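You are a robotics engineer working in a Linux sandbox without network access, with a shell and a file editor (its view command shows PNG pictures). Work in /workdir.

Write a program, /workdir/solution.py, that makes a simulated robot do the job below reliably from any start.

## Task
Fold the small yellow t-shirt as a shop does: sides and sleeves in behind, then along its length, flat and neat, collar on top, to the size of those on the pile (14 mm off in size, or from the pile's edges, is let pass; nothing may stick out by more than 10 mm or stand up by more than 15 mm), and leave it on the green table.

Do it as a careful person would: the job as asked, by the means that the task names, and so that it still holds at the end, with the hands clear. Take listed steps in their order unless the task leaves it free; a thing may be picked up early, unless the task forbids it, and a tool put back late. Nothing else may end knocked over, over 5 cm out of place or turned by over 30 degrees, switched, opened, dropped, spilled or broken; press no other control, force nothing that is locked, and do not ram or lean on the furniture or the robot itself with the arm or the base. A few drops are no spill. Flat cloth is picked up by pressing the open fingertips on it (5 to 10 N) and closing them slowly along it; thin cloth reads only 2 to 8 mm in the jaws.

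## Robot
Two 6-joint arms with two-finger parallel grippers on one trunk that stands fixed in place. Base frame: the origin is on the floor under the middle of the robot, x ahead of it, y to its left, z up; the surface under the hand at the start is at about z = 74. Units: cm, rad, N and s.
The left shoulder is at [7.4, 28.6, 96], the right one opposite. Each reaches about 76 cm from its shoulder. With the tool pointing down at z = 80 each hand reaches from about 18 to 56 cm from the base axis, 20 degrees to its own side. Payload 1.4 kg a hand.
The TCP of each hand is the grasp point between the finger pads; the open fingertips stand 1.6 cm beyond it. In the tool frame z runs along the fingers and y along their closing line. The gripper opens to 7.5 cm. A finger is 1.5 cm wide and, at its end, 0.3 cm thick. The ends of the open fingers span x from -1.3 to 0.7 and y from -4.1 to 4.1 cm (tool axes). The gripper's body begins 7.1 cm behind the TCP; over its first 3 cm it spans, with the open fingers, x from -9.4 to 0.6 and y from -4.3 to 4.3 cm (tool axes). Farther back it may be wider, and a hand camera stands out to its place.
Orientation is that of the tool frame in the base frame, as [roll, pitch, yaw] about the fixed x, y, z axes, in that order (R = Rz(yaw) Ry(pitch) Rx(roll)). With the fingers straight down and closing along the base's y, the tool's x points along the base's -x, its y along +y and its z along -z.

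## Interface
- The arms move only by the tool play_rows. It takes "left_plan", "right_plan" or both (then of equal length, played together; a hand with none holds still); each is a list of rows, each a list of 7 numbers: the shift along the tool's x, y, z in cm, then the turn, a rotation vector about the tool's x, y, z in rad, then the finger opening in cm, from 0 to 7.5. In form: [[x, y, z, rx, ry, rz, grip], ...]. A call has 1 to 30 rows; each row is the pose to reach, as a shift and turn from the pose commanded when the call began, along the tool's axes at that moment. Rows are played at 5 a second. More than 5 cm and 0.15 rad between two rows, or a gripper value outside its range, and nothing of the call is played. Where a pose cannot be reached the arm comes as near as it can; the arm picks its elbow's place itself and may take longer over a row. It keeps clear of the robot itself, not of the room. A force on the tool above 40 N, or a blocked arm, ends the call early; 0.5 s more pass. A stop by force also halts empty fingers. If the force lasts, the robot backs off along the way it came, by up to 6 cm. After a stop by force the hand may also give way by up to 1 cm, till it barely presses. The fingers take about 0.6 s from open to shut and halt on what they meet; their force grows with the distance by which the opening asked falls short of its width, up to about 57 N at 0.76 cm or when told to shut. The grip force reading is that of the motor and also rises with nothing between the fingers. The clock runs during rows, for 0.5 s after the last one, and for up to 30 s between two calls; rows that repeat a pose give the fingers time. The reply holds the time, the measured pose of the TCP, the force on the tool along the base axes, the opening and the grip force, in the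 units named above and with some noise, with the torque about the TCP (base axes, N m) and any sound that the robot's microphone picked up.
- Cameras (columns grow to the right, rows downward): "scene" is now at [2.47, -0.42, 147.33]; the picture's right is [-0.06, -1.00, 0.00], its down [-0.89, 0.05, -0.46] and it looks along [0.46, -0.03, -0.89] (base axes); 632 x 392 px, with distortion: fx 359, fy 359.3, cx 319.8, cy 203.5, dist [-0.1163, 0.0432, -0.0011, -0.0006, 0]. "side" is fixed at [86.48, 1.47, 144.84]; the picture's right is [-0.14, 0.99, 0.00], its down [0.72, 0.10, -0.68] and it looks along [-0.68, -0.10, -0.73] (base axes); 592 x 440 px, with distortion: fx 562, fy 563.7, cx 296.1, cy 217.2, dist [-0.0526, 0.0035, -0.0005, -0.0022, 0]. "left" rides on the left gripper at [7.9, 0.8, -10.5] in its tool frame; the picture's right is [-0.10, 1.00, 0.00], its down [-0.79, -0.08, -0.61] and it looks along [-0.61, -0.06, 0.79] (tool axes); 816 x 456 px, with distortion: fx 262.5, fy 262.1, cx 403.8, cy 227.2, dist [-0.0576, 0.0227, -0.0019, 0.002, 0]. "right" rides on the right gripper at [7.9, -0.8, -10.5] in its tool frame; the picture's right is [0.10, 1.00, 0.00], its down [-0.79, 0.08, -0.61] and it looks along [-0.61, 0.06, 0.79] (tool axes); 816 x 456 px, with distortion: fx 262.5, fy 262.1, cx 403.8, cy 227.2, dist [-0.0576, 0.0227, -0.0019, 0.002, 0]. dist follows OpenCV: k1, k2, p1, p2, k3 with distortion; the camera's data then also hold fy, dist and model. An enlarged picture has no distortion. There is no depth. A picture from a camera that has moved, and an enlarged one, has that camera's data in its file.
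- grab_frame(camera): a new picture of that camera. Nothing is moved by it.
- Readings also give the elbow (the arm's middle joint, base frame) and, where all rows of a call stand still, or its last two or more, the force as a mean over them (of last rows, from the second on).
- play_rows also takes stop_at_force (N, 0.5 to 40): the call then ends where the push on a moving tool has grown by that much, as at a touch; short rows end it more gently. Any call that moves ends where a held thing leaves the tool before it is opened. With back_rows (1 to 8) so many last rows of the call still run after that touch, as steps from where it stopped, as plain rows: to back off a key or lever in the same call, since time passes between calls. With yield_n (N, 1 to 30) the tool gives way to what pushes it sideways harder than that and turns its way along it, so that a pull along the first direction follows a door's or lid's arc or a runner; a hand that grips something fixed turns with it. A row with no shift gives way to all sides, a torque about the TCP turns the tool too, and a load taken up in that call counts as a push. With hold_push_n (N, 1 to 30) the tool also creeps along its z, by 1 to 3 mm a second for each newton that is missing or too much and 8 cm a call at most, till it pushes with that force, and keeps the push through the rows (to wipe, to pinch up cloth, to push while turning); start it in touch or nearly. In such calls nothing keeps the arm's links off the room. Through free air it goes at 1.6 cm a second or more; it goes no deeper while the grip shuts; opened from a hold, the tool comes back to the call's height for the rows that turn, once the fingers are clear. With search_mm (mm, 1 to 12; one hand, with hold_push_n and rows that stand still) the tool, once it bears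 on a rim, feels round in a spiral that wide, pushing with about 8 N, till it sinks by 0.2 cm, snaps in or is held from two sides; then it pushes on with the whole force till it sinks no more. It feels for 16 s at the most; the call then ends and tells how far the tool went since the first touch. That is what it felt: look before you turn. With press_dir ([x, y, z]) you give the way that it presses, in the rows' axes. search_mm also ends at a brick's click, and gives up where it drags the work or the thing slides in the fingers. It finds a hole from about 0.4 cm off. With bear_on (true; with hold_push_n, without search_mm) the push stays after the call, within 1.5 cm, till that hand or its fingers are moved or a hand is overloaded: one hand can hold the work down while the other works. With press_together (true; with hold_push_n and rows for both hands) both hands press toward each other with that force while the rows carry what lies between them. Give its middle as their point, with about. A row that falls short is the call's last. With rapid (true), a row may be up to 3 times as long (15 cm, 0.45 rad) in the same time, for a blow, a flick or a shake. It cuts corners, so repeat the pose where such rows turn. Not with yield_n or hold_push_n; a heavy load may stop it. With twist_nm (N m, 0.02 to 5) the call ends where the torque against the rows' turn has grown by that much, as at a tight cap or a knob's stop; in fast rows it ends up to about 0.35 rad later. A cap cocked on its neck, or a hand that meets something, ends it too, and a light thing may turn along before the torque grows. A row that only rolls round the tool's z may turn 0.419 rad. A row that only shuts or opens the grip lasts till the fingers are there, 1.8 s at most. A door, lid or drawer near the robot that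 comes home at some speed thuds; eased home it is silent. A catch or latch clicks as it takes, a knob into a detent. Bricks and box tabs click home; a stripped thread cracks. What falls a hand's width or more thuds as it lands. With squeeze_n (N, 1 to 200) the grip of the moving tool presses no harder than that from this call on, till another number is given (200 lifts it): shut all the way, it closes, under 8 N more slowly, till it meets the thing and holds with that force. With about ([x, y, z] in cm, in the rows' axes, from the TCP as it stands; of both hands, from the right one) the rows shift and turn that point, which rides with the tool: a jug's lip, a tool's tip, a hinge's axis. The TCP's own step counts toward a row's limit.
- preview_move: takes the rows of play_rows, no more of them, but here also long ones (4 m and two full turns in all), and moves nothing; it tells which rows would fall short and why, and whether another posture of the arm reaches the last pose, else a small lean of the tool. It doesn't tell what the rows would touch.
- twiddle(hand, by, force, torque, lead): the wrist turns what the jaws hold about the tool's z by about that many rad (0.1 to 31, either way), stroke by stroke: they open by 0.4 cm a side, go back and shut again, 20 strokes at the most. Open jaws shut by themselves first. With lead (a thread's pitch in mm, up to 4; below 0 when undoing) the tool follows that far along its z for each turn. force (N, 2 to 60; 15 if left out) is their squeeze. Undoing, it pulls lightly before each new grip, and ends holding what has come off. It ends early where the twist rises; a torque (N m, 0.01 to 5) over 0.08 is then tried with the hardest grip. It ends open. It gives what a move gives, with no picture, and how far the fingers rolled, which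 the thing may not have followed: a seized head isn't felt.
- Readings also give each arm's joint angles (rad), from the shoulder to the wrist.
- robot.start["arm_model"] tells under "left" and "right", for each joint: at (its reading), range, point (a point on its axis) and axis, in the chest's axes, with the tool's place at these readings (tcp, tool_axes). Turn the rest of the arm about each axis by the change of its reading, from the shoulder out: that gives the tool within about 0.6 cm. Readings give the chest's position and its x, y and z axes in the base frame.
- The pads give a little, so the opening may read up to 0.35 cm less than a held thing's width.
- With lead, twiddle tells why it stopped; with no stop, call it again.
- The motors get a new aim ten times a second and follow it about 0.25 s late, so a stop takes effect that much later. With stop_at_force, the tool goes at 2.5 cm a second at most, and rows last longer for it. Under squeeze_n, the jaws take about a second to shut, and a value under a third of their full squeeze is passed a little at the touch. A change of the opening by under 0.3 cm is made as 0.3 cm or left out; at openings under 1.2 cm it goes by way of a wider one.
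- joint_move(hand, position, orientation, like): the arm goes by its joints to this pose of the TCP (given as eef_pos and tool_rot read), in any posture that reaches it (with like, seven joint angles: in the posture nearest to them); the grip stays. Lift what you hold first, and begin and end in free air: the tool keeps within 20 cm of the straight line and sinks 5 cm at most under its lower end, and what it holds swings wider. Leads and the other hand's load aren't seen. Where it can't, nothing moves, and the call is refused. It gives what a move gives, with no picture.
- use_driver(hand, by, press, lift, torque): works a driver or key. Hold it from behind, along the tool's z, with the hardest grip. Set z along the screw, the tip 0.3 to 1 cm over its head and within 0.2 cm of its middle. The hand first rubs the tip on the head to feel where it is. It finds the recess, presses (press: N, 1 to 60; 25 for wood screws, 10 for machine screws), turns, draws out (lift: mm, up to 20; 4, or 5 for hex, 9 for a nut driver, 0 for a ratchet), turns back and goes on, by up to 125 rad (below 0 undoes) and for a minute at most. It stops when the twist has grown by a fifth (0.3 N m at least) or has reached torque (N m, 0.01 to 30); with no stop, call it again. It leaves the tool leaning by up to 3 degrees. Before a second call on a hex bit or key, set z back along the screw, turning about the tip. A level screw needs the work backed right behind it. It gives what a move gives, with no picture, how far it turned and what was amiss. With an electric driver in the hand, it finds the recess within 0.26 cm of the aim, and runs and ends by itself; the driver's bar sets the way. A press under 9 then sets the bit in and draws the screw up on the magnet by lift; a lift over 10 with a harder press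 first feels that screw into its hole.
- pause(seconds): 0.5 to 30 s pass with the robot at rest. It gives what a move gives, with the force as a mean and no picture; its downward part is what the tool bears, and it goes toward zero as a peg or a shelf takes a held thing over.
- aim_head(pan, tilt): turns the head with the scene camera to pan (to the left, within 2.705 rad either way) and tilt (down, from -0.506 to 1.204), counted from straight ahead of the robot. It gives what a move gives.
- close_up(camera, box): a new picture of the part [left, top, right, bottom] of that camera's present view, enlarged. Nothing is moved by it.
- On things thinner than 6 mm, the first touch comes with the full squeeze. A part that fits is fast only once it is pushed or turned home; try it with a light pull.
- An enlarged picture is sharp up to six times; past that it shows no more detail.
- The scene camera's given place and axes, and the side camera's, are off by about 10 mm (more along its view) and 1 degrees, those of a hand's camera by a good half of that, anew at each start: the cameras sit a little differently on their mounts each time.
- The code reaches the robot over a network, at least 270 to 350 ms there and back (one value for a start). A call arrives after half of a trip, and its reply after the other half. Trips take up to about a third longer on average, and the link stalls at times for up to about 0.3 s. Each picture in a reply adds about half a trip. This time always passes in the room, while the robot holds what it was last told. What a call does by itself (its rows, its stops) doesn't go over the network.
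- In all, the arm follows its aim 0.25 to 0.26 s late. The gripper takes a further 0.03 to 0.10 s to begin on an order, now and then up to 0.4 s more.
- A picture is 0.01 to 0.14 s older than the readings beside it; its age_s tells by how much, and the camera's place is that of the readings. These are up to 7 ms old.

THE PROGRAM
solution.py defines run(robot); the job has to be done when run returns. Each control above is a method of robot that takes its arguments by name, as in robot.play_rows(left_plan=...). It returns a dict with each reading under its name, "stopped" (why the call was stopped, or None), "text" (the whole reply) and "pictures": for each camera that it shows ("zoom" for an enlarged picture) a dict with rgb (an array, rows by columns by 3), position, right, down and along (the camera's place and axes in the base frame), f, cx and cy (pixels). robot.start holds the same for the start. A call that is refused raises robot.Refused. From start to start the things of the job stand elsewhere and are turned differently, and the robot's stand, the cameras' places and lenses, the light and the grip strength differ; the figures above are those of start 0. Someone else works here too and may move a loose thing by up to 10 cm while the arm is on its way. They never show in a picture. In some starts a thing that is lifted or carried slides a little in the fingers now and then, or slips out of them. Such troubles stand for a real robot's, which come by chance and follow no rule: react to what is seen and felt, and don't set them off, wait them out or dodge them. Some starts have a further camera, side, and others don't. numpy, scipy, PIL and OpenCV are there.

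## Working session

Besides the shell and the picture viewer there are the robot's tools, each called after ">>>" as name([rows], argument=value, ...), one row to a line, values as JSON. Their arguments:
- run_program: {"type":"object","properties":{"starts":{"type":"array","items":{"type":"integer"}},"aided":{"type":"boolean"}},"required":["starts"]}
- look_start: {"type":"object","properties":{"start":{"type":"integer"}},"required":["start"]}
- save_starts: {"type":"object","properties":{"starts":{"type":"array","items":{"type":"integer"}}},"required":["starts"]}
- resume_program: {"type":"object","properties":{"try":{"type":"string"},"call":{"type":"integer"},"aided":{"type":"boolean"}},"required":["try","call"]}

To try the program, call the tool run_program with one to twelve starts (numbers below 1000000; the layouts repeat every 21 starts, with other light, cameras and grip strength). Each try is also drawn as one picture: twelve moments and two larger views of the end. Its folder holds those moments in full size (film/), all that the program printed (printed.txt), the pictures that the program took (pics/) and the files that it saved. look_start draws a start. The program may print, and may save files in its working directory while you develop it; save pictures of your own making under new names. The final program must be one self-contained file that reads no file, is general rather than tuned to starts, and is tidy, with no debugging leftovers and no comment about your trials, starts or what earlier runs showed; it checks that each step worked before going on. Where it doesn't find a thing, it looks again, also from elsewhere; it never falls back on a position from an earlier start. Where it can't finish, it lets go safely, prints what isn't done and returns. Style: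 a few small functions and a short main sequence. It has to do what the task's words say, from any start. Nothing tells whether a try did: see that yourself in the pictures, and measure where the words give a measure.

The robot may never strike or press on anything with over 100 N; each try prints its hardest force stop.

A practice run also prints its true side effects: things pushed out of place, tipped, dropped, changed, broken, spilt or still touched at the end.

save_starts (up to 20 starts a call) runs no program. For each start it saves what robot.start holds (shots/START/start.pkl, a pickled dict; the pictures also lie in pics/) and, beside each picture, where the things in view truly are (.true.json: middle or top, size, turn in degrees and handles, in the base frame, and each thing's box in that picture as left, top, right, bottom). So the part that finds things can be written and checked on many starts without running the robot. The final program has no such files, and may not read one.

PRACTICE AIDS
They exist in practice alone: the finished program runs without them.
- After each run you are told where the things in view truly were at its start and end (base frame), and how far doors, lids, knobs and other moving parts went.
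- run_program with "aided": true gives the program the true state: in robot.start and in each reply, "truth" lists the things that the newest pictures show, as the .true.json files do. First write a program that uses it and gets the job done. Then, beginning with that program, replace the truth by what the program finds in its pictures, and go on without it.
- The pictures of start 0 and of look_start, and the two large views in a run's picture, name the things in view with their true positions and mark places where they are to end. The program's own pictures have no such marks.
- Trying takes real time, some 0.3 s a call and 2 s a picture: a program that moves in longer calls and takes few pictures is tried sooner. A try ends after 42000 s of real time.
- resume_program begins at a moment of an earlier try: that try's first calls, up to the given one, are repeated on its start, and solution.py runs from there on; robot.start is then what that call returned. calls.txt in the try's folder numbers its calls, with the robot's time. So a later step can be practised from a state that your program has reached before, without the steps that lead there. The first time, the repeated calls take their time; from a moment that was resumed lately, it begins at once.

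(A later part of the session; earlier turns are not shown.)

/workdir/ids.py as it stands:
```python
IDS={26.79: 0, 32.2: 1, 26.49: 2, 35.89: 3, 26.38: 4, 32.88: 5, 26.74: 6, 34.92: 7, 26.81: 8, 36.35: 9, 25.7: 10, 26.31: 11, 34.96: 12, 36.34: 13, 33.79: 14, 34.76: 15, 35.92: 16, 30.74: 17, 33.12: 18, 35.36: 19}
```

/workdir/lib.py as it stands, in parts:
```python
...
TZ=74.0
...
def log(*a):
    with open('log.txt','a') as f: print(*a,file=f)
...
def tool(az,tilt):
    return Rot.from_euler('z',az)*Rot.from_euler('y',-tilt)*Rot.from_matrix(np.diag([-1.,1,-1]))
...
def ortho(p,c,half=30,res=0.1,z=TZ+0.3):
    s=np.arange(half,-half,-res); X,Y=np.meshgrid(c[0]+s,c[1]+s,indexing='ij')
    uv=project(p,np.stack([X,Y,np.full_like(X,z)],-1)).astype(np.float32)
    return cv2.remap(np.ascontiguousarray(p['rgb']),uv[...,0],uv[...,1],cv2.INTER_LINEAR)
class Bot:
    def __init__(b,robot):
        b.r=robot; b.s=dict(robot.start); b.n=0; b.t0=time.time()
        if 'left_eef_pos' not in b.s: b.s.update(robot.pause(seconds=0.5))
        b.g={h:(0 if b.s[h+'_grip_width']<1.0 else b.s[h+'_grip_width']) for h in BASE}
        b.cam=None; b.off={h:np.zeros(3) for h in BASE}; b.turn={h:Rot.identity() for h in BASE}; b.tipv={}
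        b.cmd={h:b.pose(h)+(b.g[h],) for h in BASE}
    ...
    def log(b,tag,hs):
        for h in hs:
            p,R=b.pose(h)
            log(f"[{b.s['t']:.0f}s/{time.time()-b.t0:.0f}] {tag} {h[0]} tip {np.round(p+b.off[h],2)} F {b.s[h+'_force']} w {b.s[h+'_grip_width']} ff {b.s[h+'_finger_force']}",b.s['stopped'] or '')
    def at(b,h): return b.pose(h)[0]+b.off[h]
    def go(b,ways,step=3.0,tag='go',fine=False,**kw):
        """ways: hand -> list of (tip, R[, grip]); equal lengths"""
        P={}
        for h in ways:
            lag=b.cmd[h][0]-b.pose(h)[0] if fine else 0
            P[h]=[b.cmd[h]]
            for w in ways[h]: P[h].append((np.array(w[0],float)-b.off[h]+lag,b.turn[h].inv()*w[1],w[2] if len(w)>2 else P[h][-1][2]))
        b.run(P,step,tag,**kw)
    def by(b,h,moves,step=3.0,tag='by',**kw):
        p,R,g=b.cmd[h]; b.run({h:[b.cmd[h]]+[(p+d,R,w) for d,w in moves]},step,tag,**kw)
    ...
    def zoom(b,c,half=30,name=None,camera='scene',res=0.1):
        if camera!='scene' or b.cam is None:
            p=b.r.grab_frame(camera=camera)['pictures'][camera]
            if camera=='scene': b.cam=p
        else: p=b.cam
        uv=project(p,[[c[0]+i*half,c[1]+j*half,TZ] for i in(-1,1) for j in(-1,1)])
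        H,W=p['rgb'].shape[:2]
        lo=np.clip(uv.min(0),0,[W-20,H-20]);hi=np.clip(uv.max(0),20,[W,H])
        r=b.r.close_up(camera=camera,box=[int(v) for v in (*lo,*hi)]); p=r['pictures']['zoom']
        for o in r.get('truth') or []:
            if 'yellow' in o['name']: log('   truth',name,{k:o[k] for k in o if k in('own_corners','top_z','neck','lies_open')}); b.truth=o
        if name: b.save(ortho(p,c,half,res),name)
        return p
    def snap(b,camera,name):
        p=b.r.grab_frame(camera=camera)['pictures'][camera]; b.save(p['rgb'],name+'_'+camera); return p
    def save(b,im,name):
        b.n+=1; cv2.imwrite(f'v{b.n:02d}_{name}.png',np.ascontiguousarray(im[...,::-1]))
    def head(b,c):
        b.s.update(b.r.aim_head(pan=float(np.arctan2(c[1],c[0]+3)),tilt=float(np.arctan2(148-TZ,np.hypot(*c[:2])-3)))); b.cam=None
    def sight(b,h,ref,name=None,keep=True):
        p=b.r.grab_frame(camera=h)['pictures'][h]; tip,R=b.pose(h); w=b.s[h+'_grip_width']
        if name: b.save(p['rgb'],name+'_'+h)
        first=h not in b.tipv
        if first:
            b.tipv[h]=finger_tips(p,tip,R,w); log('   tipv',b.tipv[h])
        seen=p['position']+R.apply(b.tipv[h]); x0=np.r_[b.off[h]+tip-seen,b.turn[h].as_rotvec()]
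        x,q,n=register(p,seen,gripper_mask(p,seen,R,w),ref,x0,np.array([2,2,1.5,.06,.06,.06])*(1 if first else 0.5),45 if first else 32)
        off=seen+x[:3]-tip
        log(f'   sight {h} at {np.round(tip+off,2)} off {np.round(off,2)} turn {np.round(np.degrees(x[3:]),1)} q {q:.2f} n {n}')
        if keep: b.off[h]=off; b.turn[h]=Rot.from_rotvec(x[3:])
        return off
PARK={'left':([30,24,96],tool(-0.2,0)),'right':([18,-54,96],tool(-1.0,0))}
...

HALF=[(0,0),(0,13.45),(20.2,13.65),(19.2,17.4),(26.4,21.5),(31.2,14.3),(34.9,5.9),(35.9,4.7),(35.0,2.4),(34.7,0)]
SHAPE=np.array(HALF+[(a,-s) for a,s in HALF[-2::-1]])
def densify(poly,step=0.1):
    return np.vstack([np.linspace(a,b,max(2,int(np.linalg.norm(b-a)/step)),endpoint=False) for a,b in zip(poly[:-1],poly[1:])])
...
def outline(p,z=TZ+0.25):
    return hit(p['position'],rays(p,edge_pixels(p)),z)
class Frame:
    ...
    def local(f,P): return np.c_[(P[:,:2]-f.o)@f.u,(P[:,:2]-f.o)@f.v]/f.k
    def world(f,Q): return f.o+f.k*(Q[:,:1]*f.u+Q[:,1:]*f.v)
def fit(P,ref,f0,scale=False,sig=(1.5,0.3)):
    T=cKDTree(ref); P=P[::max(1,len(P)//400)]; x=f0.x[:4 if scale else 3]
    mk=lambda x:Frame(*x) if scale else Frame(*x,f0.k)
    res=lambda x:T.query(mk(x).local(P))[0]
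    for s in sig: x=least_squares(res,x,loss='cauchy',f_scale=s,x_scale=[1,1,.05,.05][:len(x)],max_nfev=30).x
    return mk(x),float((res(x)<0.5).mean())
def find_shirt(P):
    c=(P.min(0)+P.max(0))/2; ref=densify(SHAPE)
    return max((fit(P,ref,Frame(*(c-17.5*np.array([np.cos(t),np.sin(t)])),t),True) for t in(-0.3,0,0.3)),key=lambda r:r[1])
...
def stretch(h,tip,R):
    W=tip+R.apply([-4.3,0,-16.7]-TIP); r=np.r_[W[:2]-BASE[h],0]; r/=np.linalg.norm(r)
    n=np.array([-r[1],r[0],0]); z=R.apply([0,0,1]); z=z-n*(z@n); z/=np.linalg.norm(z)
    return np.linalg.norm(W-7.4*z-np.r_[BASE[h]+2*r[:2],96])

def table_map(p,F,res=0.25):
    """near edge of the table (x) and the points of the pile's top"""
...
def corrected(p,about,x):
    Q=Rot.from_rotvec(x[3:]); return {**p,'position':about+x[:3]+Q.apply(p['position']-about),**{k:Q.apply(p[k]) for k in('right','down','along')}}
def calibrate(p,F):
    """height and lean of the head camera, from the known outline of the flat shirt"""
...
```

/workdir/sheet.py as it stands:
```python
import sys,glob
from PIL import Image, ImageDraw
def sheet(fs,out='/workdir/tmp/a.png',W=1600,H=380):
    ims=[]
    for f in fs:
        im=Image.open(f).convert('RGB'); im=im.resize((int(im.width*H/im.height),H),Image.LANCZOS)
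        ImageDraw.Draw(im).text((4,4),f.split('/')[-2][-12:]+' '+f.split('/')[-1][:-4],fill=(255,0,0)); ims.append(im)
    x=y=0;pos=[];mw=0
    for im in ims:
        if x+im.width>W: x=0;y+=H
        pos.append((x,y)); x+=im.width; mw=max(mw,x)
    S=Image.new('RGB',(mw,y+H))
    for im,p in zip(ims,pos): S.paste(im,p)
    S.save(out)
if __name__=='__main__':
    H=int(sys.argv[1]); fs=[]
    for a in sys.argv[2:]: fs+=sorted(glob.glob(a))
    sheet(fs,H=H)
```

View /workdir/tmp/a.png

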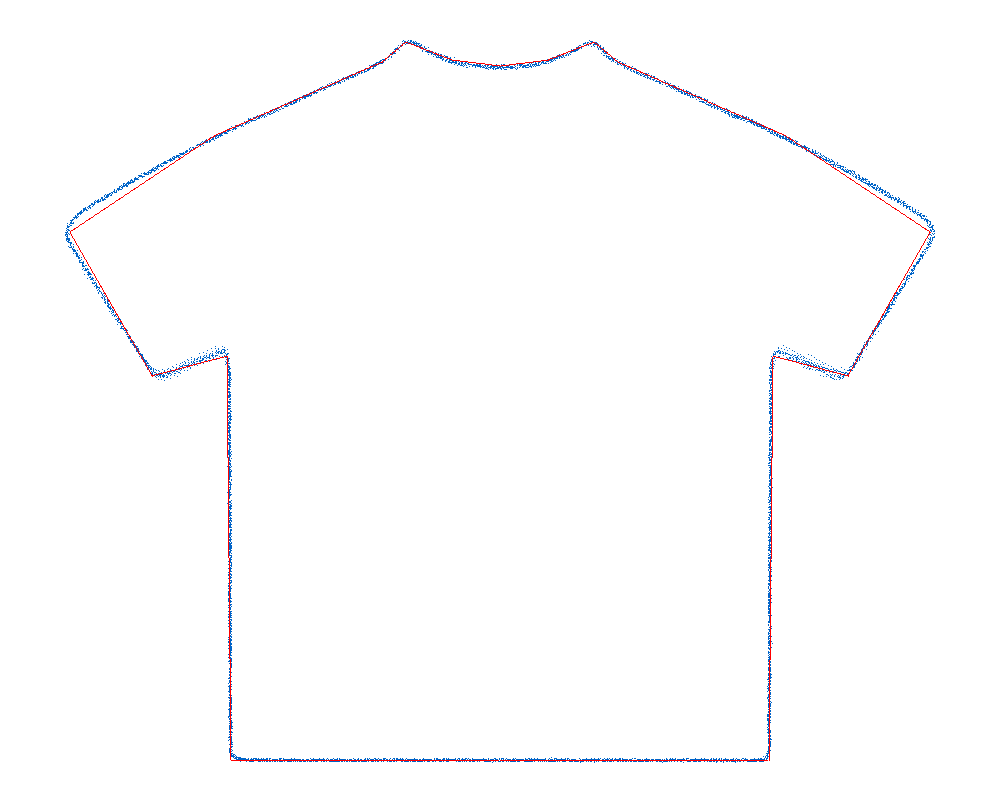

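```bash
cd /workdir && cp steps.py steps_old.py && python3 - <<'E'
s=open('lib.py').read()
s=s.replace("HALF=[(0,0),(0,13.45),(20.2,13.65),(19.2,17.4),(26.4,21.5),(31.2,14.3),(34.9,5.9),(35.9,4.7),(35.0,2.4),(34.7,0)]",
"HALF=[(0,0),(0,13.45),(20.45,13.6),(19.2,17.2),(26.3,21.7),(27.1,21.3),(31.2,14.3),(34.9,5.9),(35.9,4.7),(34.9,2.4),(34.65,0)]")
s=s.replace("        if name: b.save(ortho(p,c,half,res),name)\n","        if camera=='scene' and b.fix: p=corrected(p,*b.fix)\n        if name: b.save(ortho(p,c,half,res),name)\n")
s=s.replace("b.cam=None; b.off=","b.cam=None; b.fix=None; b.off=")
s=s.replace("        if name: b.save(p['rgb'],name+'_'+h)\n","        if name: b.save(p['rgb'],name+'_'+h)\n")
s=s.replace("if 'yellow' in o['name']: log('   truth',name,{k:o[k] for k in o if k in('own_corners','top_z','neck','lies_open')}); b.truth=o","if 'yellow' in o['name'] and name: log('   truth',name,{k:o[k] for k in o if k not in('name','box','centre')}); b.truth=o")
open('lib.py','w').write(s)
E
cat > steps.py <<'E'
UP=np.array([0,0,1.]); I=Rot.identity(); H='right'
def V(v): return np.r_[v,0]
def park(b): b.go({h:[PARK[h]] for h in PARK},4.5)
def view(b,F,name=None,half=26): return outline(b.zoom(F(17,0),half,name),TZ+0.4)
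def survey(b):
    park(b); b.head([48,-15]); p=b.r.grab_frame(camera='scene')['pictures']['scene']; b.cam=p
    P=outline(p); c=(P.min(0)+P.max(0))/2; z=b.zoom(c,27,'start'); F,q=find_shirt(outline(z,TZ+0.4)); b.fix=calibrate(z,F)
    b.ref=outline(corrected(z,*b.fix),TZ+0.4); F,q=fit(b.ref,densify(SHAPE),Frame(*F.x[:3]))
    b.edge,pile=table_map(corrected(p,*b.fix),F); b.pile=pile[:,1].max(); b.F=F
    log('SURVEY',F.x,round(q,2),'edge',round(b.edge,1),'pile',round(b.pile,1))
    b.go({H:[(F(12,0,14),tool(F.th,0.1))]},4.5); b.sight(H,b.ref)
def track(b,P,F,keep=lambda a,s:a>-99):
    ref=b.F.local(b.ref); ref=ref[keep(*ref.T)]; return fit(P[keep(*F.local(P).T)],ref,F,sig=(1.5,0.6,0.25))
def relook(b,F,name,keep=lambda a,s:a>-99):
    park(b); P=view(b,F,name,28); G,q=track(b,P,F,keep); b.F,b.ref=G,P
    log('   RELOOK',name,G.x,'off',G.x-F.x,round(q,2)); return G
def press(b,P,R,w,top=0.0,back=np.zeros(3)):
    b.go({H:[(P+UP*(top+8),R,w),(P+UP*(top+4),R)]},4,'over'); b.sight(H,b.ref)
    b.go({H:[(P+UP*(top+2),R)]},1,'near',fine=True)
    b.go({H:[(P+UP*(top+0.5),R),(P+UP*(top-1.2)+back*1.2,R)]},0.8,'press',fine=True)
    for i in range(2):
        if b.s[H+'_force'][2]<4.5: b.by(H,[((back-UP)*.5,w),(back-UP,w)],tag='more')
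def slide(b,G,a,turn,name,w=7.5,speed=1.5):
    F=b.F; log('SLIDE',F.x,'to',G.x); press(b,F(a,0),tool(F.th+turn,0),w); b.snap(H,name+'_press')
    got=b.at(H); goal=V(G.world(F.local(got[None]))[0])+UP*got[2]; P0=b.cmd[H][0]+b.off[H]; R=tool(G.th+turn,0)
    n=max(1,int(abs(G.th-F.th)/0.07),int(np.linalg.norm(goal-got)/speed)+1)
    b.go({H:[(P0+(goal-got)*k/n,tool(F.th+turn+(G.th-F.th)*k/n,0)) for k in range(1,n+1)]},3,'slide')
    rest=(goal-b.at(H))*[1,1,0]
    if np.linalg.norm(rest)>0.5: b.by(H,[(rest,w)],1,'rest')
    b.go({H:[(b.at(H)+UP*1,R),(b.at(H)+UP*8,R)]},3,'lift')
    return relook(b,G,name)
def side_line(P,F,sg,lo=1.5,hi=31):
    a,s=F.local(P).T; k=(a>lo)&(a<hi)&(sg*s>4)&(sg*s<13.2)
    if k.sum()<30 or np.ptp(a[k])<10: return None
    x=least_squares(lambda x:x[0]+x[1]*a[k]/34-sg*s[k],[np.median(sg*s[k]),0],loss='cauchy',f_scale=0.2).x
    log('      prof',[round(float(np.median(sg*s[k][np.abs(a[k]-t)<1.5])),1) if (np.abs(a[k]-t)<1.5).sum()>3 else None for t in range(3,32,4)])
    return np.array([x[0],x[0]+x[1]])
def pinch(b,P,R,out,w,top=0.0,pin=1.6,n=6,name='p'):
    """P: where the inner finger goes; out: unit vector to the outer finger"""
    z=R.apply([0,0,1]); press(b,P+out*w/2,R,w,top,back=-z*[1,1,0]/abs(z[2]))
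    got=b.at(H)-out*w/2; b.snap(H,name+'press')
    b.by(H,[(-out*pin*(w-g)/2,g) for g in list(np.linspace(w,0,n+1)[1:])+[0]],tag='shut')
    return got
def settle(b,P,R,tol=0.3,n=3,tag='settle'):
    for i in range(n):
        b.go({H:[(P,R)]},1.0,tag,fine=True)
        if np.linalg.norm((b.at(H)-P)*[1,1,0.5])<tol: break
def aim(poses,az,most=49.0):
    for t in np.arange(0.1,0.66,0.05):
        if max(stretch(H,P,L*tool(az,t)) for P,L in poses)<most: break
    return tool(az,t),t
def release(b,R,u):
    back=-R.apply([0,0,1]); back-=u*(back@u)
    b.by(H,[(UP*0.5,1.0),(UP*1.2+back*0.5,2.0),(UP*1.5+back*3,2.0),(UP*6+back*4,2.0)],2.5,'free')
def side_fold(b,sg,want=(8.15,8.15),a=23.7,s=17.8,w=4.0,dip=2.2,lean=0.45,high=0.6,z=1.5,yaw=0.0,name='side'):
    F=b.F; fl=np.mean(want); L=lambda k:Rot.from_rotvec(V(F.u)*sg*lean*k)
    R0,t0=aim([(F(a,sg*(s+2),4),I)],F.th+yaw); R1,t1=aim([(F(a+1.5,sg*(2*fl-s),4),L(1)),(F(a,sg*fl,9),L(.5))],F.th)
    turn=(R1*R0.inv()).as_rotvec(); R=lambda k:L(k)*Rot.from_rotvec(turn*min(1,2*k))*R0
    log('FOLD',sg,'tilts',round(t0,2),round(t1,2),a,s,'dip',dip,'high',high)
    b.go({H:[(F(a,sg*(2*fl-s),9),R(1),w)]},4.5); b.sight(H,b.ref); place=b.off[H],b.turn[H]
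    out=R0.apply([0,sg,0]); got=F.local(pinch(b,F(a,sg*s),R0,out,w,name=name)[None])[0]; a,s=got[0],abs(got[1])
    r=s-fl; arc=lambda t:(F(a-dip*np.interp(t/np.pi,[0,.5,.8,1],[0,.55,1,.8]),sg*(fl+(r-3.5*t/np.pi)*np.cos(t)),1.5+(z-1)*t/np.pi+high*r*np.sin(t)),R(t/np.pi))
    b.go({H:[(b.at(H)+UP*2,R0)]+[arc(t) for t in(0.6,1.0,1.4)]},3,'rise')
    keep=lambda a,s:(sg*s<5)
    F2,q=track(b,view(b,F),F,keep); log('   PICK',got,'shift',F2.x-F.x,round(q,2)); F=F2
    b.off[H],b.turn[H]=place
    b.go({H:[arc(t) for t in(1.8,2.2,2.55,2.85)]},3,'fall')
    A,S=a-0.3,2*fl-s+2.5; b.go({H:[(F(A,sg*S,z+0.5),R(1))]},1.5,'land',fine=True)
    for i in range(5):
        P=view(b,F,name+'_held'); F,q=track(b,P,F,keep); line=side_line(P,F,sg); A,S=F.local(b.at(H)[None])[0]*[1,sg]
        log('   HELD',round(A-a,2),round(S-(2*fl-s),2),'z',round(b.at(H)[2]-TZ,1),'LINE',line,round(q,2))
        if line is None: break
        e=np.minimum(want-line,0)
        if e.min()>-0.25 or i==4: break
        dA=(e[1]-e[0])*2*r/34; dS=2*(e[1]-dA*(34-a)/(2*r)); k=min(0.85,2/np.hypot(dA,dS))
        settle(b,F(A+k*dA,sg*(S+k*dS),z),R(1),n=2)
    release(b,R(1),V(F.u)); F=relook(b,F,name,keep); line=side_line(b.ref,F,sg); log('   DONE',name,line)
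    return line
E
cat > exp.py <<'E'
def run(robot):
    b=Bot(robot); survey(b)
    slide(b,Frame(b.edge+1.5,max(-16,b.pile+27),0),8,np.pi/2,'A')
    line=side_fold(b,-1,name='R')
    slide(b,Frame(b.edge+1.5,max(-23,b.pile+12),0),12,np.pi/2,'B')
    side_fold(b,1,z=2.3,yaw=0.25,name='L')
E
cat > mk.sh <<'E'
#!/bin/bash
cd /workdir; cat lib.py ids.py steps.py ${1:-exp.py} > solution.py; python3 -m py_compile solution.py
E
./mk.sh
```

```text
(no output)
```

>>> run_program(starts=[0,2,6,10,14,19], aided=true)

```text
start 0: the program ran to its end; ended at 109 s after 68 calls; force stops 0; side effects: none; picture: runs/010_start0/film.png
truly, at the start (base frame, cm): green table top [64.0, -30.0, 74.0], turned -90.0 degrees; small yellow t-shirt middle [52.1, -21.9, 74.2], its own corners (two of the hem, then the upper outer ends) [[35.4, -37.2, 74.2], [32.5, -10.4, 74.5], [58.6, -0.2, 74.3], [63.0, -41.7, 74.3]], the middle of its top edge [68.1, -20.2, 74.2], 100% lying open; folded teal t-shirt middle [41.4, -57.4, 77.0], turned -83.0 degrees; folded white t-shirt middle [42.6, -57.6, 75.0], turned -85.0 degrees
truly, at the end (base frame, cm): green table top [64.0, -30.0, 74.0], turned -90.0 degrees; small yellow t-shirt middle [50.1, -21.3, 74.7], its own corners (two of the hem, then the upper outer ends) [[32.7, -29.2, 74.7], [31.9, -16.7, 74.7], [56.9, -20.7, 78.1], [59.7, -20.6, 75.9]], the middle of its top edge [65.9, -20.0, 74.2], 59% lying open; folded teal t-shirt middle [41.4, -57.4, 77.0], turned -83.0 degrees; folded white t-shirt middle [42.6, -57.6, 75.0], turned -85.0 degrees

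start 2: the program ran to its end; ended at 104 s after 65 calls; force stops 0; side effects: none; picture: runs/010_start2/film.png
truly, at the start (base frame, cm): green table top [59.0, -30.0, 74.0], turned -90.0 degrees; small yellow t-shirt middle [49.4, -19.2, 74.2], its own corners (two of the hem, then the upper outer ends) [[28.6, -28.0, 74.2], [34.9, -1.8, 74.5], [62.9, -0.9, 74.3], [53.1, -41.6, 74.3]], the middle of its top edge [65.1, -23.0, 74.2], 100% lying open; folded teal t-shirt middle [40.6, -57.6, 77.0], turned -125.0 degrees
truly, at the end (base frame, cm): green table top [59.0, -30.0, 74.0], turned -90.0 degrees; small yellow t-shirt middle [44.7, -21.4, 74.8], its own corners (two of the hem, then the upper outer ends) [[27.0, -24.3, 75.2], [26.5, -17.4, 75.2], [53.6, -20.9, 76.6], [53.8, -18.0, 76.4]], the middle of its top edge [60.2, -20.5, 74.3], 52% lying open; folded teal t-shirt middle [40.6, -57.6, 77.0], turned -125.0 degrees; folded white t-shirt middle [40.7, -58.4, 75.0], turned -127.0 degrees

start 6: the program ran to its end; ended at 107 s after 64 calls; force stops 0; side effects: none; picture: runs/010_start6/film.png
truly, at the start (base frame, cm): green table top [69.0, -30.0, 74.0], turned -90.0 degrees; small yellow t-shirt middle [57.9, -21.1, 74.2], its own corners (two of the hem, then the upper outer ends) [[43.3, -38.4, 74.2], [37.2, -12.2, 74.5], [61.7, 1.2, 74.3], [71.3, -39.5, 74.3]], the middle of its top edge [73.6, -17.4, 74.2], 100% lying open; folded teal t-shirt middle [48.0, -54.6, 77.0], turned -101.0 degrees; folded white t-shirt middle [48.6, -56.3, 75.0], turned -104.0 degrees
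truly, at the end (base frame, cm): green table top [69.0, -30.0, 74.0], turned -90.0 degrees; small yellow t-shirt middle [56.3, -19.0, 74.8], its own corners (two of the hem, then the upper outer ends) [[38.4, -23.0, 75.5], [43.3, -7.8, 74.7], [62.8, -18.4, 77.8], [64.1, -16.1, 75.9]], the middle of its top edge [71.3, -17.5, 74.2], 55% lying open; folded teal t-shirt middle [48.0, -54.6, 77.0], turned -101.0 degrees; folded white t-shirt middle [48.6, -56.3, 75.0], turned -104.0 degrees

start 10: the program ran to its end; ended at 102 s after 62 calls; force stops 0; side effects: none; picture: runs/010_start10/film.png
truly, at the start (base frame, cm): green table top [69.0, -25.0, 74.0], turned -90.0 degrees; small yellow t-shirt middle [60.0, -14.9, 74.2], its own corners (two of the hem, then the upper outer ends) [[41.0, -27.3, 74.2], [42.6, -0.4, 74.5], [70.0, 5.4, 74.3], [67.4, -36.3, 74.3]], the middle of its top edge [76.0, -15.9, 74.2], 100% lying open; folded teal t-shirt middle [51.1, -51.1, 77.0], turned -101.0 degrees; folded white t-shirt middle [51.8, -52.8, 75.0], turned -104.0 degrees
truly, at the end (base frame, cm): green table top [69.0, -25.0, 74.0], turned -90.0 degrees; small yellow t-shirt middle [54.8, -18.6, 74.8], its own corners (two of the hem, then the upper outer ends) [[39.0, -29.0, 74.8], [36.5, -17.0, 74.6], [59.9, -16.6, 78.3], [63.3, -15.7, 76.8]], the middle of its top edge [70.1, -14.3, 74.2], 57% lying open; folded teal t-shirt middle [51.1, -51.1, 77.0], turned -101.0 degrees; folded white t-shirt middle [51.8, -52.8, 75.0], turned -104.0 degrees

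start 14: the program ran to its end; ended at 108 s after 68 calls; force stops 0; side effects: none; picture: runs/010_start14/film.png
truly, at the start (base frame, cm): green table top [64.0, -15.0, 74.0], turned -90.0 degrees; small yellow t-shirt middle [57.0, -6.2, 74.2], its own corners (two of the hem, then the upper outer ends) [[37.3, -17.5, 74.2], [40.5, 9.3, 74.5], [68.1, 13.5, 74.3], [63.2, -28.0, 74.3]], the middle of its top edge [72.9, -8.1, 74.2], 100% lying open; folded teal t-shirt middle [45.5, -41.8, 77.0], turned -121.0 degrees; folded white t-shirt middle [45.7, -42.8, 75.0], turned -124.0 degrees
truly, at the end (base frame, cm): green table top [64.0, -15.0, 74.0], turned -90.0 degrees; small yellow t-shirt middle [49.4, -17.2, 74.7], its own corners (two of the hem, then the upper outer ends) [[33.7, -27.7, 75.4], [30.9, -16.5, 74.8], [56.7, -16.2, 77.9], [55.8, -14.3, 76.3]], the middle of its top edge [64.6, -12.2, 74.2], 59% lying open; folded teal t-shirt middle [45.5, -41.8, 77.0], turned -121.0 degrees; folded white t-shirt middle [45.7, -42.8, 75.0], turned -124.0 degrees

start 19: the program ran to its end; ended at 106 s after 66 calls; force stops 0; side effects: none; picture: runs/010_start19/film.png
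truly, at the start (base frame, cm): green table top [59.0, -20.0, 74.0], turned -90.0 degrees; small yellow t-shirt middle [46.1, -10.9, 74.2], its own corners (two of the hem, then the upper outer ends) [[27.8, -24.3, 74.2], [27.9, 2.6, 74.5], [54.9, 10.0, 74.3], [54.8, -31.8, 74.3]], the middle of its top edge [62.1, -11.0, 74.2], 100% lying open; folded teal t-shirt middle [45.8, -46.3, 77.0], turned -70.0 degrees; folded white t-shirt middle [46.9, -46.2, 75.0], turned -73.0 degrees
truly, at the end (base frame, cm): green table top [59.0, -20.0, 74.0], turned -90.0 degrees; small yellow t-shirt middle [44.6, -20.1, 74.7], its own corners (two of the hem, then the upper outer ends) [[28.4, -30.3, 74.7], [26.0, -18.0, 74.7], [53.1, -19.0, 78.2], [51.7, -16.9, 75.0]], the middle of its top edge [60.1, -16.3, 74.2], 58% lying open; folded teal t-shirt middle [45.8, -46.3, 77.0], turned -70.0 degrees; folded white t-shirt middle [46.9, -46.2, 75.0], turned -73.0 degrees
```

```bash
cd /workdir; for k in 0 2 6 10 14 19; do echo == $k; grep -E "SURVEY|SLIDE|RELOOK|FOLD|PICK|HELD|DONE|!" runs/010_start$k/log.txt | cut -c1-150; done; python3 sheet.py 260 runs/010_start{0,2,6,10,14,19}/'v*_[ARBL].png' ; python3 - <<'E'
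import glob,sys
sys.path.insert(0,'/workdir')
from sheet import sheet
fs=[f for n in 'ARBL' for k in (0,2,6,10,14,19) for f in glob.glob(f'/workdir/runs/010_start{k}/v*_{n}.png')]
sheet(fs,H=260,W=1565)
E
```

```text
== 0
SURVEY [ 32.34 -24.04   0.11   1.  ] 0.99 edge 28.0 pile -49.1
SLIDE [ 32.34 -24.04   0.11   1.  ] to [ 29.45 -16.     0.     1.  ]
   RELOOK A [ 29.25 -15.54  -0.15   1.  ] off [-0.2   0.46 -0.15  0.  ] 1.0
FOLD -1 tilts 0.1 0.4 23.7 17.8 dip 2.2 high 0.6
   PICK [ 23.77 -17.74] shift [ 0.04 -0.1   0.    0.  ] 1.0
   HELD -0.37 2.54 z 2.0 LINE [10.97  8.06] 1.0
   HELD 0.98 1.1 z 1.5 LINE [8.47 7.84] 0.96
   HELD 1.23 0.91 z 1.5 LINE [7.67 8.1 ] 0.98
   RELOOK R [ 29.33 -15.7   -0.15   1.  ] off [-0.04  0.01 -0.    0.  ] 1.0
   DONE R [8.51 8.36]
SLIDE [ 29.33 -15.7   -0.15   1.  ] to [ 29.45 -23.     0.     1.  ]
   RELOOK B [ 30.22 -23.32   0.08   1.  ] off [ 0.76 -0.32  0.08  0.  ] 1.0
FOLD 1 tilts 0.35 0.2 23.7 17.8 dip 2.2 high 0.6
   PICK [23.96 17.94] shift [0.15 0.2  0.01 0.  ] 0.99
   HELD -0.29 2.44 z 2.5 LINE [11.3   7.72] 0.99
   HELD 1.05 1.1 z 2.2 LINE [9.   7.71] 0.99
   HELD 1.4 0.72 z 2.3 LINE [8.48 7.81] 1.0
   HELD 1.59 0.63 z 2.3 LINE [8.31 7.83] 0.99
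      ! ["right hand out of reach, approached as far as the arm can: row 7 (row 7: the arm can't take that pose from this posture; short by 1.0 cm and
   RELOOK L [ 30.36 -23.07   0.09   1.  ] off [-0.02  0.04  0.    0.  ] 1.0
   DONE L [8.41 7.94]
== 2
SURVEY [ 30.83 -15.4   -0.22   1.  ] 1.0 edge 24.3 pile -48.6
SLIDE [ 30.83 -15.4   -0.22   1.  ] to [ 25.76 -16.     0.     1.  ]
   RELOOK A [ 26.91 -16.3   -0.03   1.  ] off [ 1.14 -0.3  -0.03  0.  ] 0.45
FOLD -1 tilts 0.1 0.3 23.7 17.8 dip 2.2 high 0.6
      ! ['right hand out of reach, approached as far as the arm can: row 11 (row 11: joint 4 at its end (1 is at the shoulder); short by 1.2 cm and 0.
   PICK [ 23.64 -17.7 ] shift [ 0.02 -0.22 -0.05  0.  ] 0.98
   HELD -0.34 2.48 z 1.9 LINE [10.74  5.76] 0.96
   HELD 0.84 1.12 z 1.4 LINE [7.83 6.75] 0.97
      ! ['right hand out of reach, approached as far as the arm can: row 7 (row 7: joint 4 at its end (1 is at the shoulder); short by 1.0 cm and 0.0 
   RELOOK R [ 26.94 -16.57  -0.07   1.  ] off [-0.06  0.01  0.    0.  ] 0.94
   DONE R [7.85 7.3 ]
SLIDE [ 26.94 -16.57  -0.07   1.  ] to [ 25.76 -23.     0.     1.  ]
   RELOOK B [ 25.86 -22.94   0.04   1.  ] off [0.1  0.06 0.04 0.  ] 0.96
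FOLD 1 tilts 0.25 0.1 23.7 17.8 dip 2.2 high 0.6
   PICK [23.59 17.82] shift [-0.03 -0.01  0.02  0.  ] 1.0
   HELD -0.68 2.4 z 2.2 LINE [12.91  4.69] 0.92
   HELD 0.59 0.91 z 2.3 LINE [10.06  5.57] 0.89
   HELD 1.51 0.11 z 2.3 LINE [8.04 6.07] 0.89
   RELOOK L [ 25.76 -22.74   0.04   1.  ] off [-0.08 -0.08  0.    0.  ] 0.93
   DONE L [8.55 6.22]
== 6
SURVEY [ 38.3  -26.06   0.22   1.  ] 1.0 edge 32.7 pile -47.8
SLIDE [ 38.3  -26.06   0.22   1.  ] to [ 34.24 -16.     0.     1.  ]
   RELOOK A [ 34.37 -15.98  -0.1    1.  ] off [ 0.14  0.02 -0.1   0.  ] 0.66
FOLD -1 tilts 0.2 0.6 23.7 17.8 dip 2.2 high 0.6
      ! ["right hand out of reach, approached as far as the arm can: row 6 (row 6: the arm can't take that pose from this posture; short by 1.0 cm and
   PICK [ 24.55 -17.66] shift [ 0.55 -1.67  0.05  0.  ] 0.97
   HELD -0.18 2.4 z 2.2 LINE [8.48 9.02] 0.99
   HELD -0.28 1.18 z 1.5 LINE [7.82 7.88] 0.99
   RELOOK R [ 34.94 -17.63  -0.05   1.  ] off [-0.07  0.07 -0.    0.  ] 0.97
   DONE R [8.38 8.93]
SLIDE [ 34.94 -17.63  -0.05   1.  ] to [ 34.24 -23.     0.     1.  ]
   RELOOK B [ 35.33 -23.23   0.13   1.  ] off [ 1.1  -0.23  0.13  0.  ] 1.0
FOLD 1 tilts 0.5 0.4 23.7 17.8 dip 2.2 high 0.6
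      ! ["right hand out of reach, approached as far as the arm can: row 6 (row 6: the arm can't take that pose from this posture; short by 3.7 cm and
      ! ['right hand out of reach, approached as far as the arm can: row 3 (row 3: the arm is stretched; short by 1.3 cm and 0.0 rad)']
   PICK [25.08 18.22] shift [ 1.04  0.01 -0.01  0.  ] 1.0
   HELD -0.34 1.16 z 2.3 LINE [11.82  5.82] 0.92
   HELD 0.53 0.0 z 0.9 LINE [7.12 7.33] 0.82
      ! ["right hand out of reach, approached as far as the arm can: row 6 (row 6: the arm can't take that pose from this posture; short by 0.9 cm and
   RELOOK L [ 35.89 -20.66   0.07   1.  ] off [-0.17 -0.07  0.01  0.  ] 0.9
   DONE L [6.87 7.16]
== 10
SURVEY [ 43.45 -14.81  -0.07   1.  ] 1.0 edge 36.1 pile -44.5
      ! ['right hand out of reach, approached as far as the arm can: row 13 (row 13: joint 4 at its end (1 is at the shoulder); short by 4.4 cm and 0.
SLIDE [ 43.45 -14.81  -0.07   1.  ] to [ 37.58 -16.     0.     1.  ]
   RELOOK A [ 37.73 -16.45   0.02   1.  ] off [ 0.15 -0.45  0.02  0.  ] 1.0
FOLD -1 tilts 0.45 0.65 23.7 17.8 dip 2.2 high 0.6
   PICK [ 24.62 -17.85] shift [ 0.54 -1.25  0.02  0.  ] 1.0
   HELD 0.16 2.47 z 2.5 LINE [9.93 8.78] 0.99
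   HELD 0.75 0.82 z 1.5 LINE None 0.99
   RELOOK R [ 38.31 -17.74   0.04   1.  ] off [-0.09  0.02 -0.    0.  ] 1.0
   DONE R [9.05 8.52]
SLIDE [ 38.31 -17.74   0.04   1.  ] to [ 37.58 -23.     0.     1.  ]
   RELOOK B [ 38.65 -24.94   0.26   1.  ] off [ 1.07 -1.94  0.26  0.  ] 1.0
FOLD 1 tilts 0.55 0.55 23.7 17.8 dip 2.2 high 0.6
   PICK [24.42 18.06] shift [ 0.31  0.98 -0.01  0.  ] 1.0
   HELD -0.02 2.54 z 3.0 LINE [10.09  6.57] 0.97
   HELD 1.13 1.67 z 2.4 LINE [7.76 7.14] 0.97
   RELOOK L [ 38.9  -23.98   0.26   1.  ] off [-0.02 -0.02  0.    0.  ] 1.0
   DONE L [7.84 7.09]
== 14
SURVEY [36.71 -4.26 -0.12  1.  ] 1.0 edge 27.6 pile -33.0
      ! ['right hand out of reach, approached as far as the arm can: row 13 (row 13: joint 4 at its end (1 is at the shoulder); short by 0.5 cm and 0.
SLIDE [36.71 -4.26 -0.12  1.  ] to [29.05 -5.98  0.    1.  ]
      ! ['right hand out of reach, approached as far as the arm can: row 4 (row 4: joint 4 at its end (1 is at the shoulder); short by 0.3 cm and 0.07
   RELOOK A [28.98 -6.13  0.    1.  ] off [-0.07 -0.15  0.    0.  ] 1.0
FOLD -1 tilts 0.1 0.65 23.7 17.8 dip 2.2 high 0.6
   PICK [ 24.14 -17.75] shift [ 0.16 -0.52 -0.    0.  ] 1.0
   HELD -0.39 2.4 z 2.1 LINE [10.18  7.53] 0.99
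   HELD 0.53 1.52 z 1.5 LINE [8.36 8.13] 0.99
   RELOOK R [29.1  -6.61 -0.    1.  ] off [-0.14  0.05 -0.01  0.  ] 1.0
   DONE R [8.71 7.63]
SLIDE [29.1  -6.61 -0.    1.  ] to [ 29.05 -20.98   0.     1.  ]
   RELOOK B [ 30.   -23.52   0.33   1.  ] off [ 0.94 -2.54  0.33  0.  ] 0.77
FOLD 1 tilts 0.25 0.25 23.7 17.8 dip 2.2 high 0.6
   PICK [23.71 17.81] shift [-0.08 -0.06  0.01  0.  ] 1.0
   HELD 0.02 2.49 z 2.7 LINE [12.83  7.66] 0.99
   HELD 1.29 1.18 z 2.2 LINE [10.67  6.79] 1.0
      ! ["right hand out of reach, approached as far as the arm can: row 2 (row 2: the arm can't take that pose from this posture; short by 0.4 cm and
   HELD 2.27 0.14 z 2.3 LINE [7.9  7.62] 1.0
      ! ["right hand out of reach, approached as far as the arm can: row 2 (row 2: the arm can't take that pose from this posture; short by 1.2 cm and
   RELOOK L [ 29.99 -23.45   0.31   1.  ] off [ 0.01 -0.12 -0.01  0.  ] 1.0
   DONE L [9.07 8.01]
== 19
SURVEY [ 27.93 -10.29  -0.02   1.  ] 0.91 edge 24.9 pile -36.9
SLIDE [ 27.93 -10.29  -0.02   1.  ] to [26.37 -9.87  0.    1.  ]
   RELOOK A [26.86 -9.85 -0.03  1.  ] off [ 0.49  0.02 -0.03  0.  ] 1.0
FOLD -1 tilts 0.1 0.45 23.7 17.8 dip 2.2 high 0.6
   PICK [ 23.65 -17.71] shift [ 0.1 -0.4 -0.   0. ] 1.0
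   HELD -0.46 2.54 z 1.9 LINE [10.19  8.04] 1.0
   HELD 0.45 1.53 z 1.5 LINE [8.44 8.06] 1.0
   HELD 0.6 1.4 z 1.5 LINE [8.28 8.11] 1.0
   RELOOK R [ 26.97 -10.23  -0.04   1.  ] off [-0.09  0.07 -0.    0.  ] 1.0
   DONE R [8.61 8.15]
SLIDE [ 26.97 -10.23  -0.04   1.  ] to [ 26.37 -23.     0.     1.  ]
   RELOOK B [ 26.8  -23.76   0.19   1.  ] off [ 0.44 -0.76  0.19  0.  ] 0.93
FOLD 1 tilts 0.2 0.1 23.7 17.8 dip 2.2 high 0.6
   PICK [23.92 17.79] shift [-0.06 -0.14  0.02  0.  ] 0.99
   HELD -0.41 2.6 z 2.3 LINE [13.28  6.44] 0.99
   HELD 1.08 1.2 z 2.3 LINE [10.38  6.79] 1.0
   HELD 2.11 -0.01 z 2.3 LINE [7.99 6.91] 1.0
   RELOOK L [ 26.69 -23.97   0.22   1.  ] off [-0.04  0.01 -0.    0.  ] 1.0
   DONE L [8.83 6.98]
```

View /workdir/tmp/a.png

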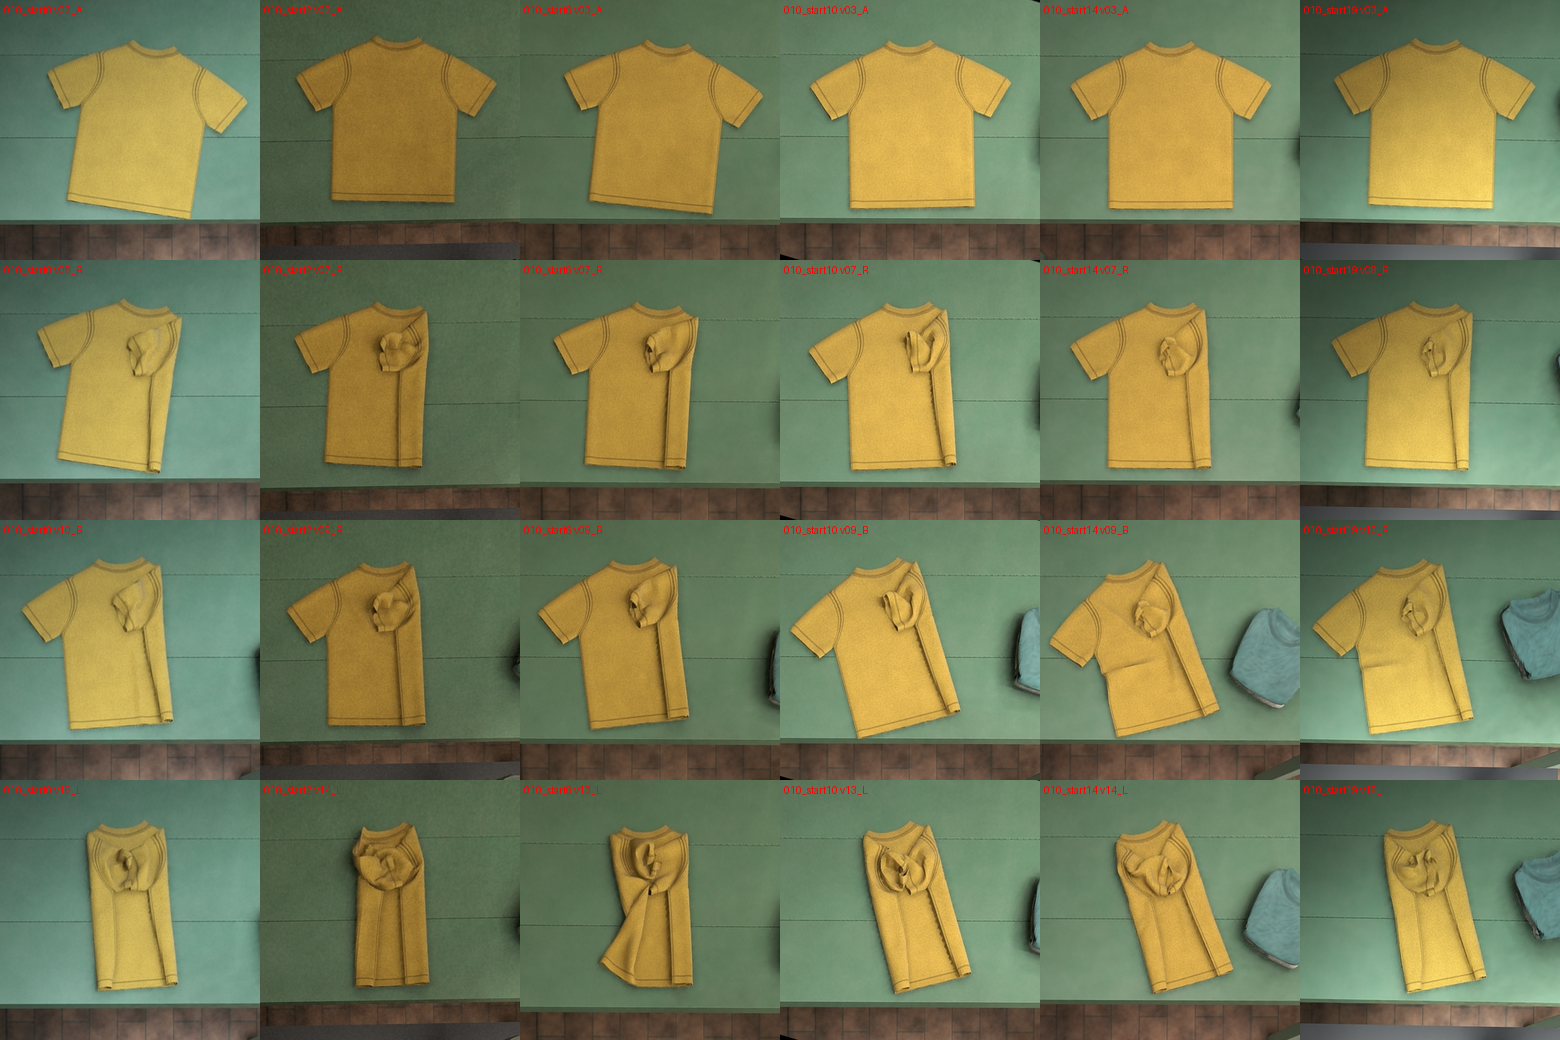

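```bash
cd /workdir && cat > tmp/crop.py <<'E'
import sys,glob
from PIL import Image, ImageDraw
# crop.py x0 y0 x1 y1 (fractions) H globs
x0,y0,x1,y1=map(float,sys.argv[1:5]); Hh=int(sys.argv[5]); fs=[f for a in sys.argv[6:] for f in sorted(glob.glob(a))]
ims=[]
for f in fs:
    im=Image.open(f).convert('RGB'); W,H=im.size; im=im.crop((int(x0*W),int(y0*H),int(x1*W),int(y1*H))); im=im.resize((int(im.width*Hh/im.height),Hh),Image.LANCZOS)
    ImageDraw.Draw(im).text((3,3),f.split('/')[1][-11:]+' '+f.split('/')[-1][:-4],fill=(255,0,0)); ims.append(im)
n=max(1,1600//ims[0].width); S=Image.new('RGB',(min(n,len(ims))*ims[0].width,Hh*((len(ims)+n-1)//n)))
for i,im in enumerate(ims): S.paste(im,(i%n*ims[0].width,i//n*Hh))
S.save('/workdir/tmp/a.png')
E
python3 tmp/crop.py .25 .12 .75 .58 290 'runs/010_start0/v*_R_held.png' 'runs/010_start0/v*_R.png' 'runs/010_start0/v*_L.png'  'runs/010_start19/v*_R_held.png' 'runs/010_start19/v*_R.png' 'runs/010_start19/v*_L.png' 'runs/009_start[0124]/v*fold.png' 'runs/006_start15/v*fold*.png'; grep -h "truth [RL] " runs/010_start*/log.txt | sed 's/.*truth \(.\).*top_z.: \([0-9.]*\).*/\1 \2/' | xargs; ls runs/006_start15
```

```text
R 77.7 L 78.1 R 77.3 L 78.8 R 77.7 L 78.1 R 77.0 L 78.2 R 78.0 L 78.8 R 76.7 L 79.1
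calls.txt
film
film.png
pics
printed.txt
solution.py
v01_start.png
v02_over_right.png
v03_press_right.png
v04_shut_right.png
v05_end_right.png
v06_after.png
v07_after.png
```

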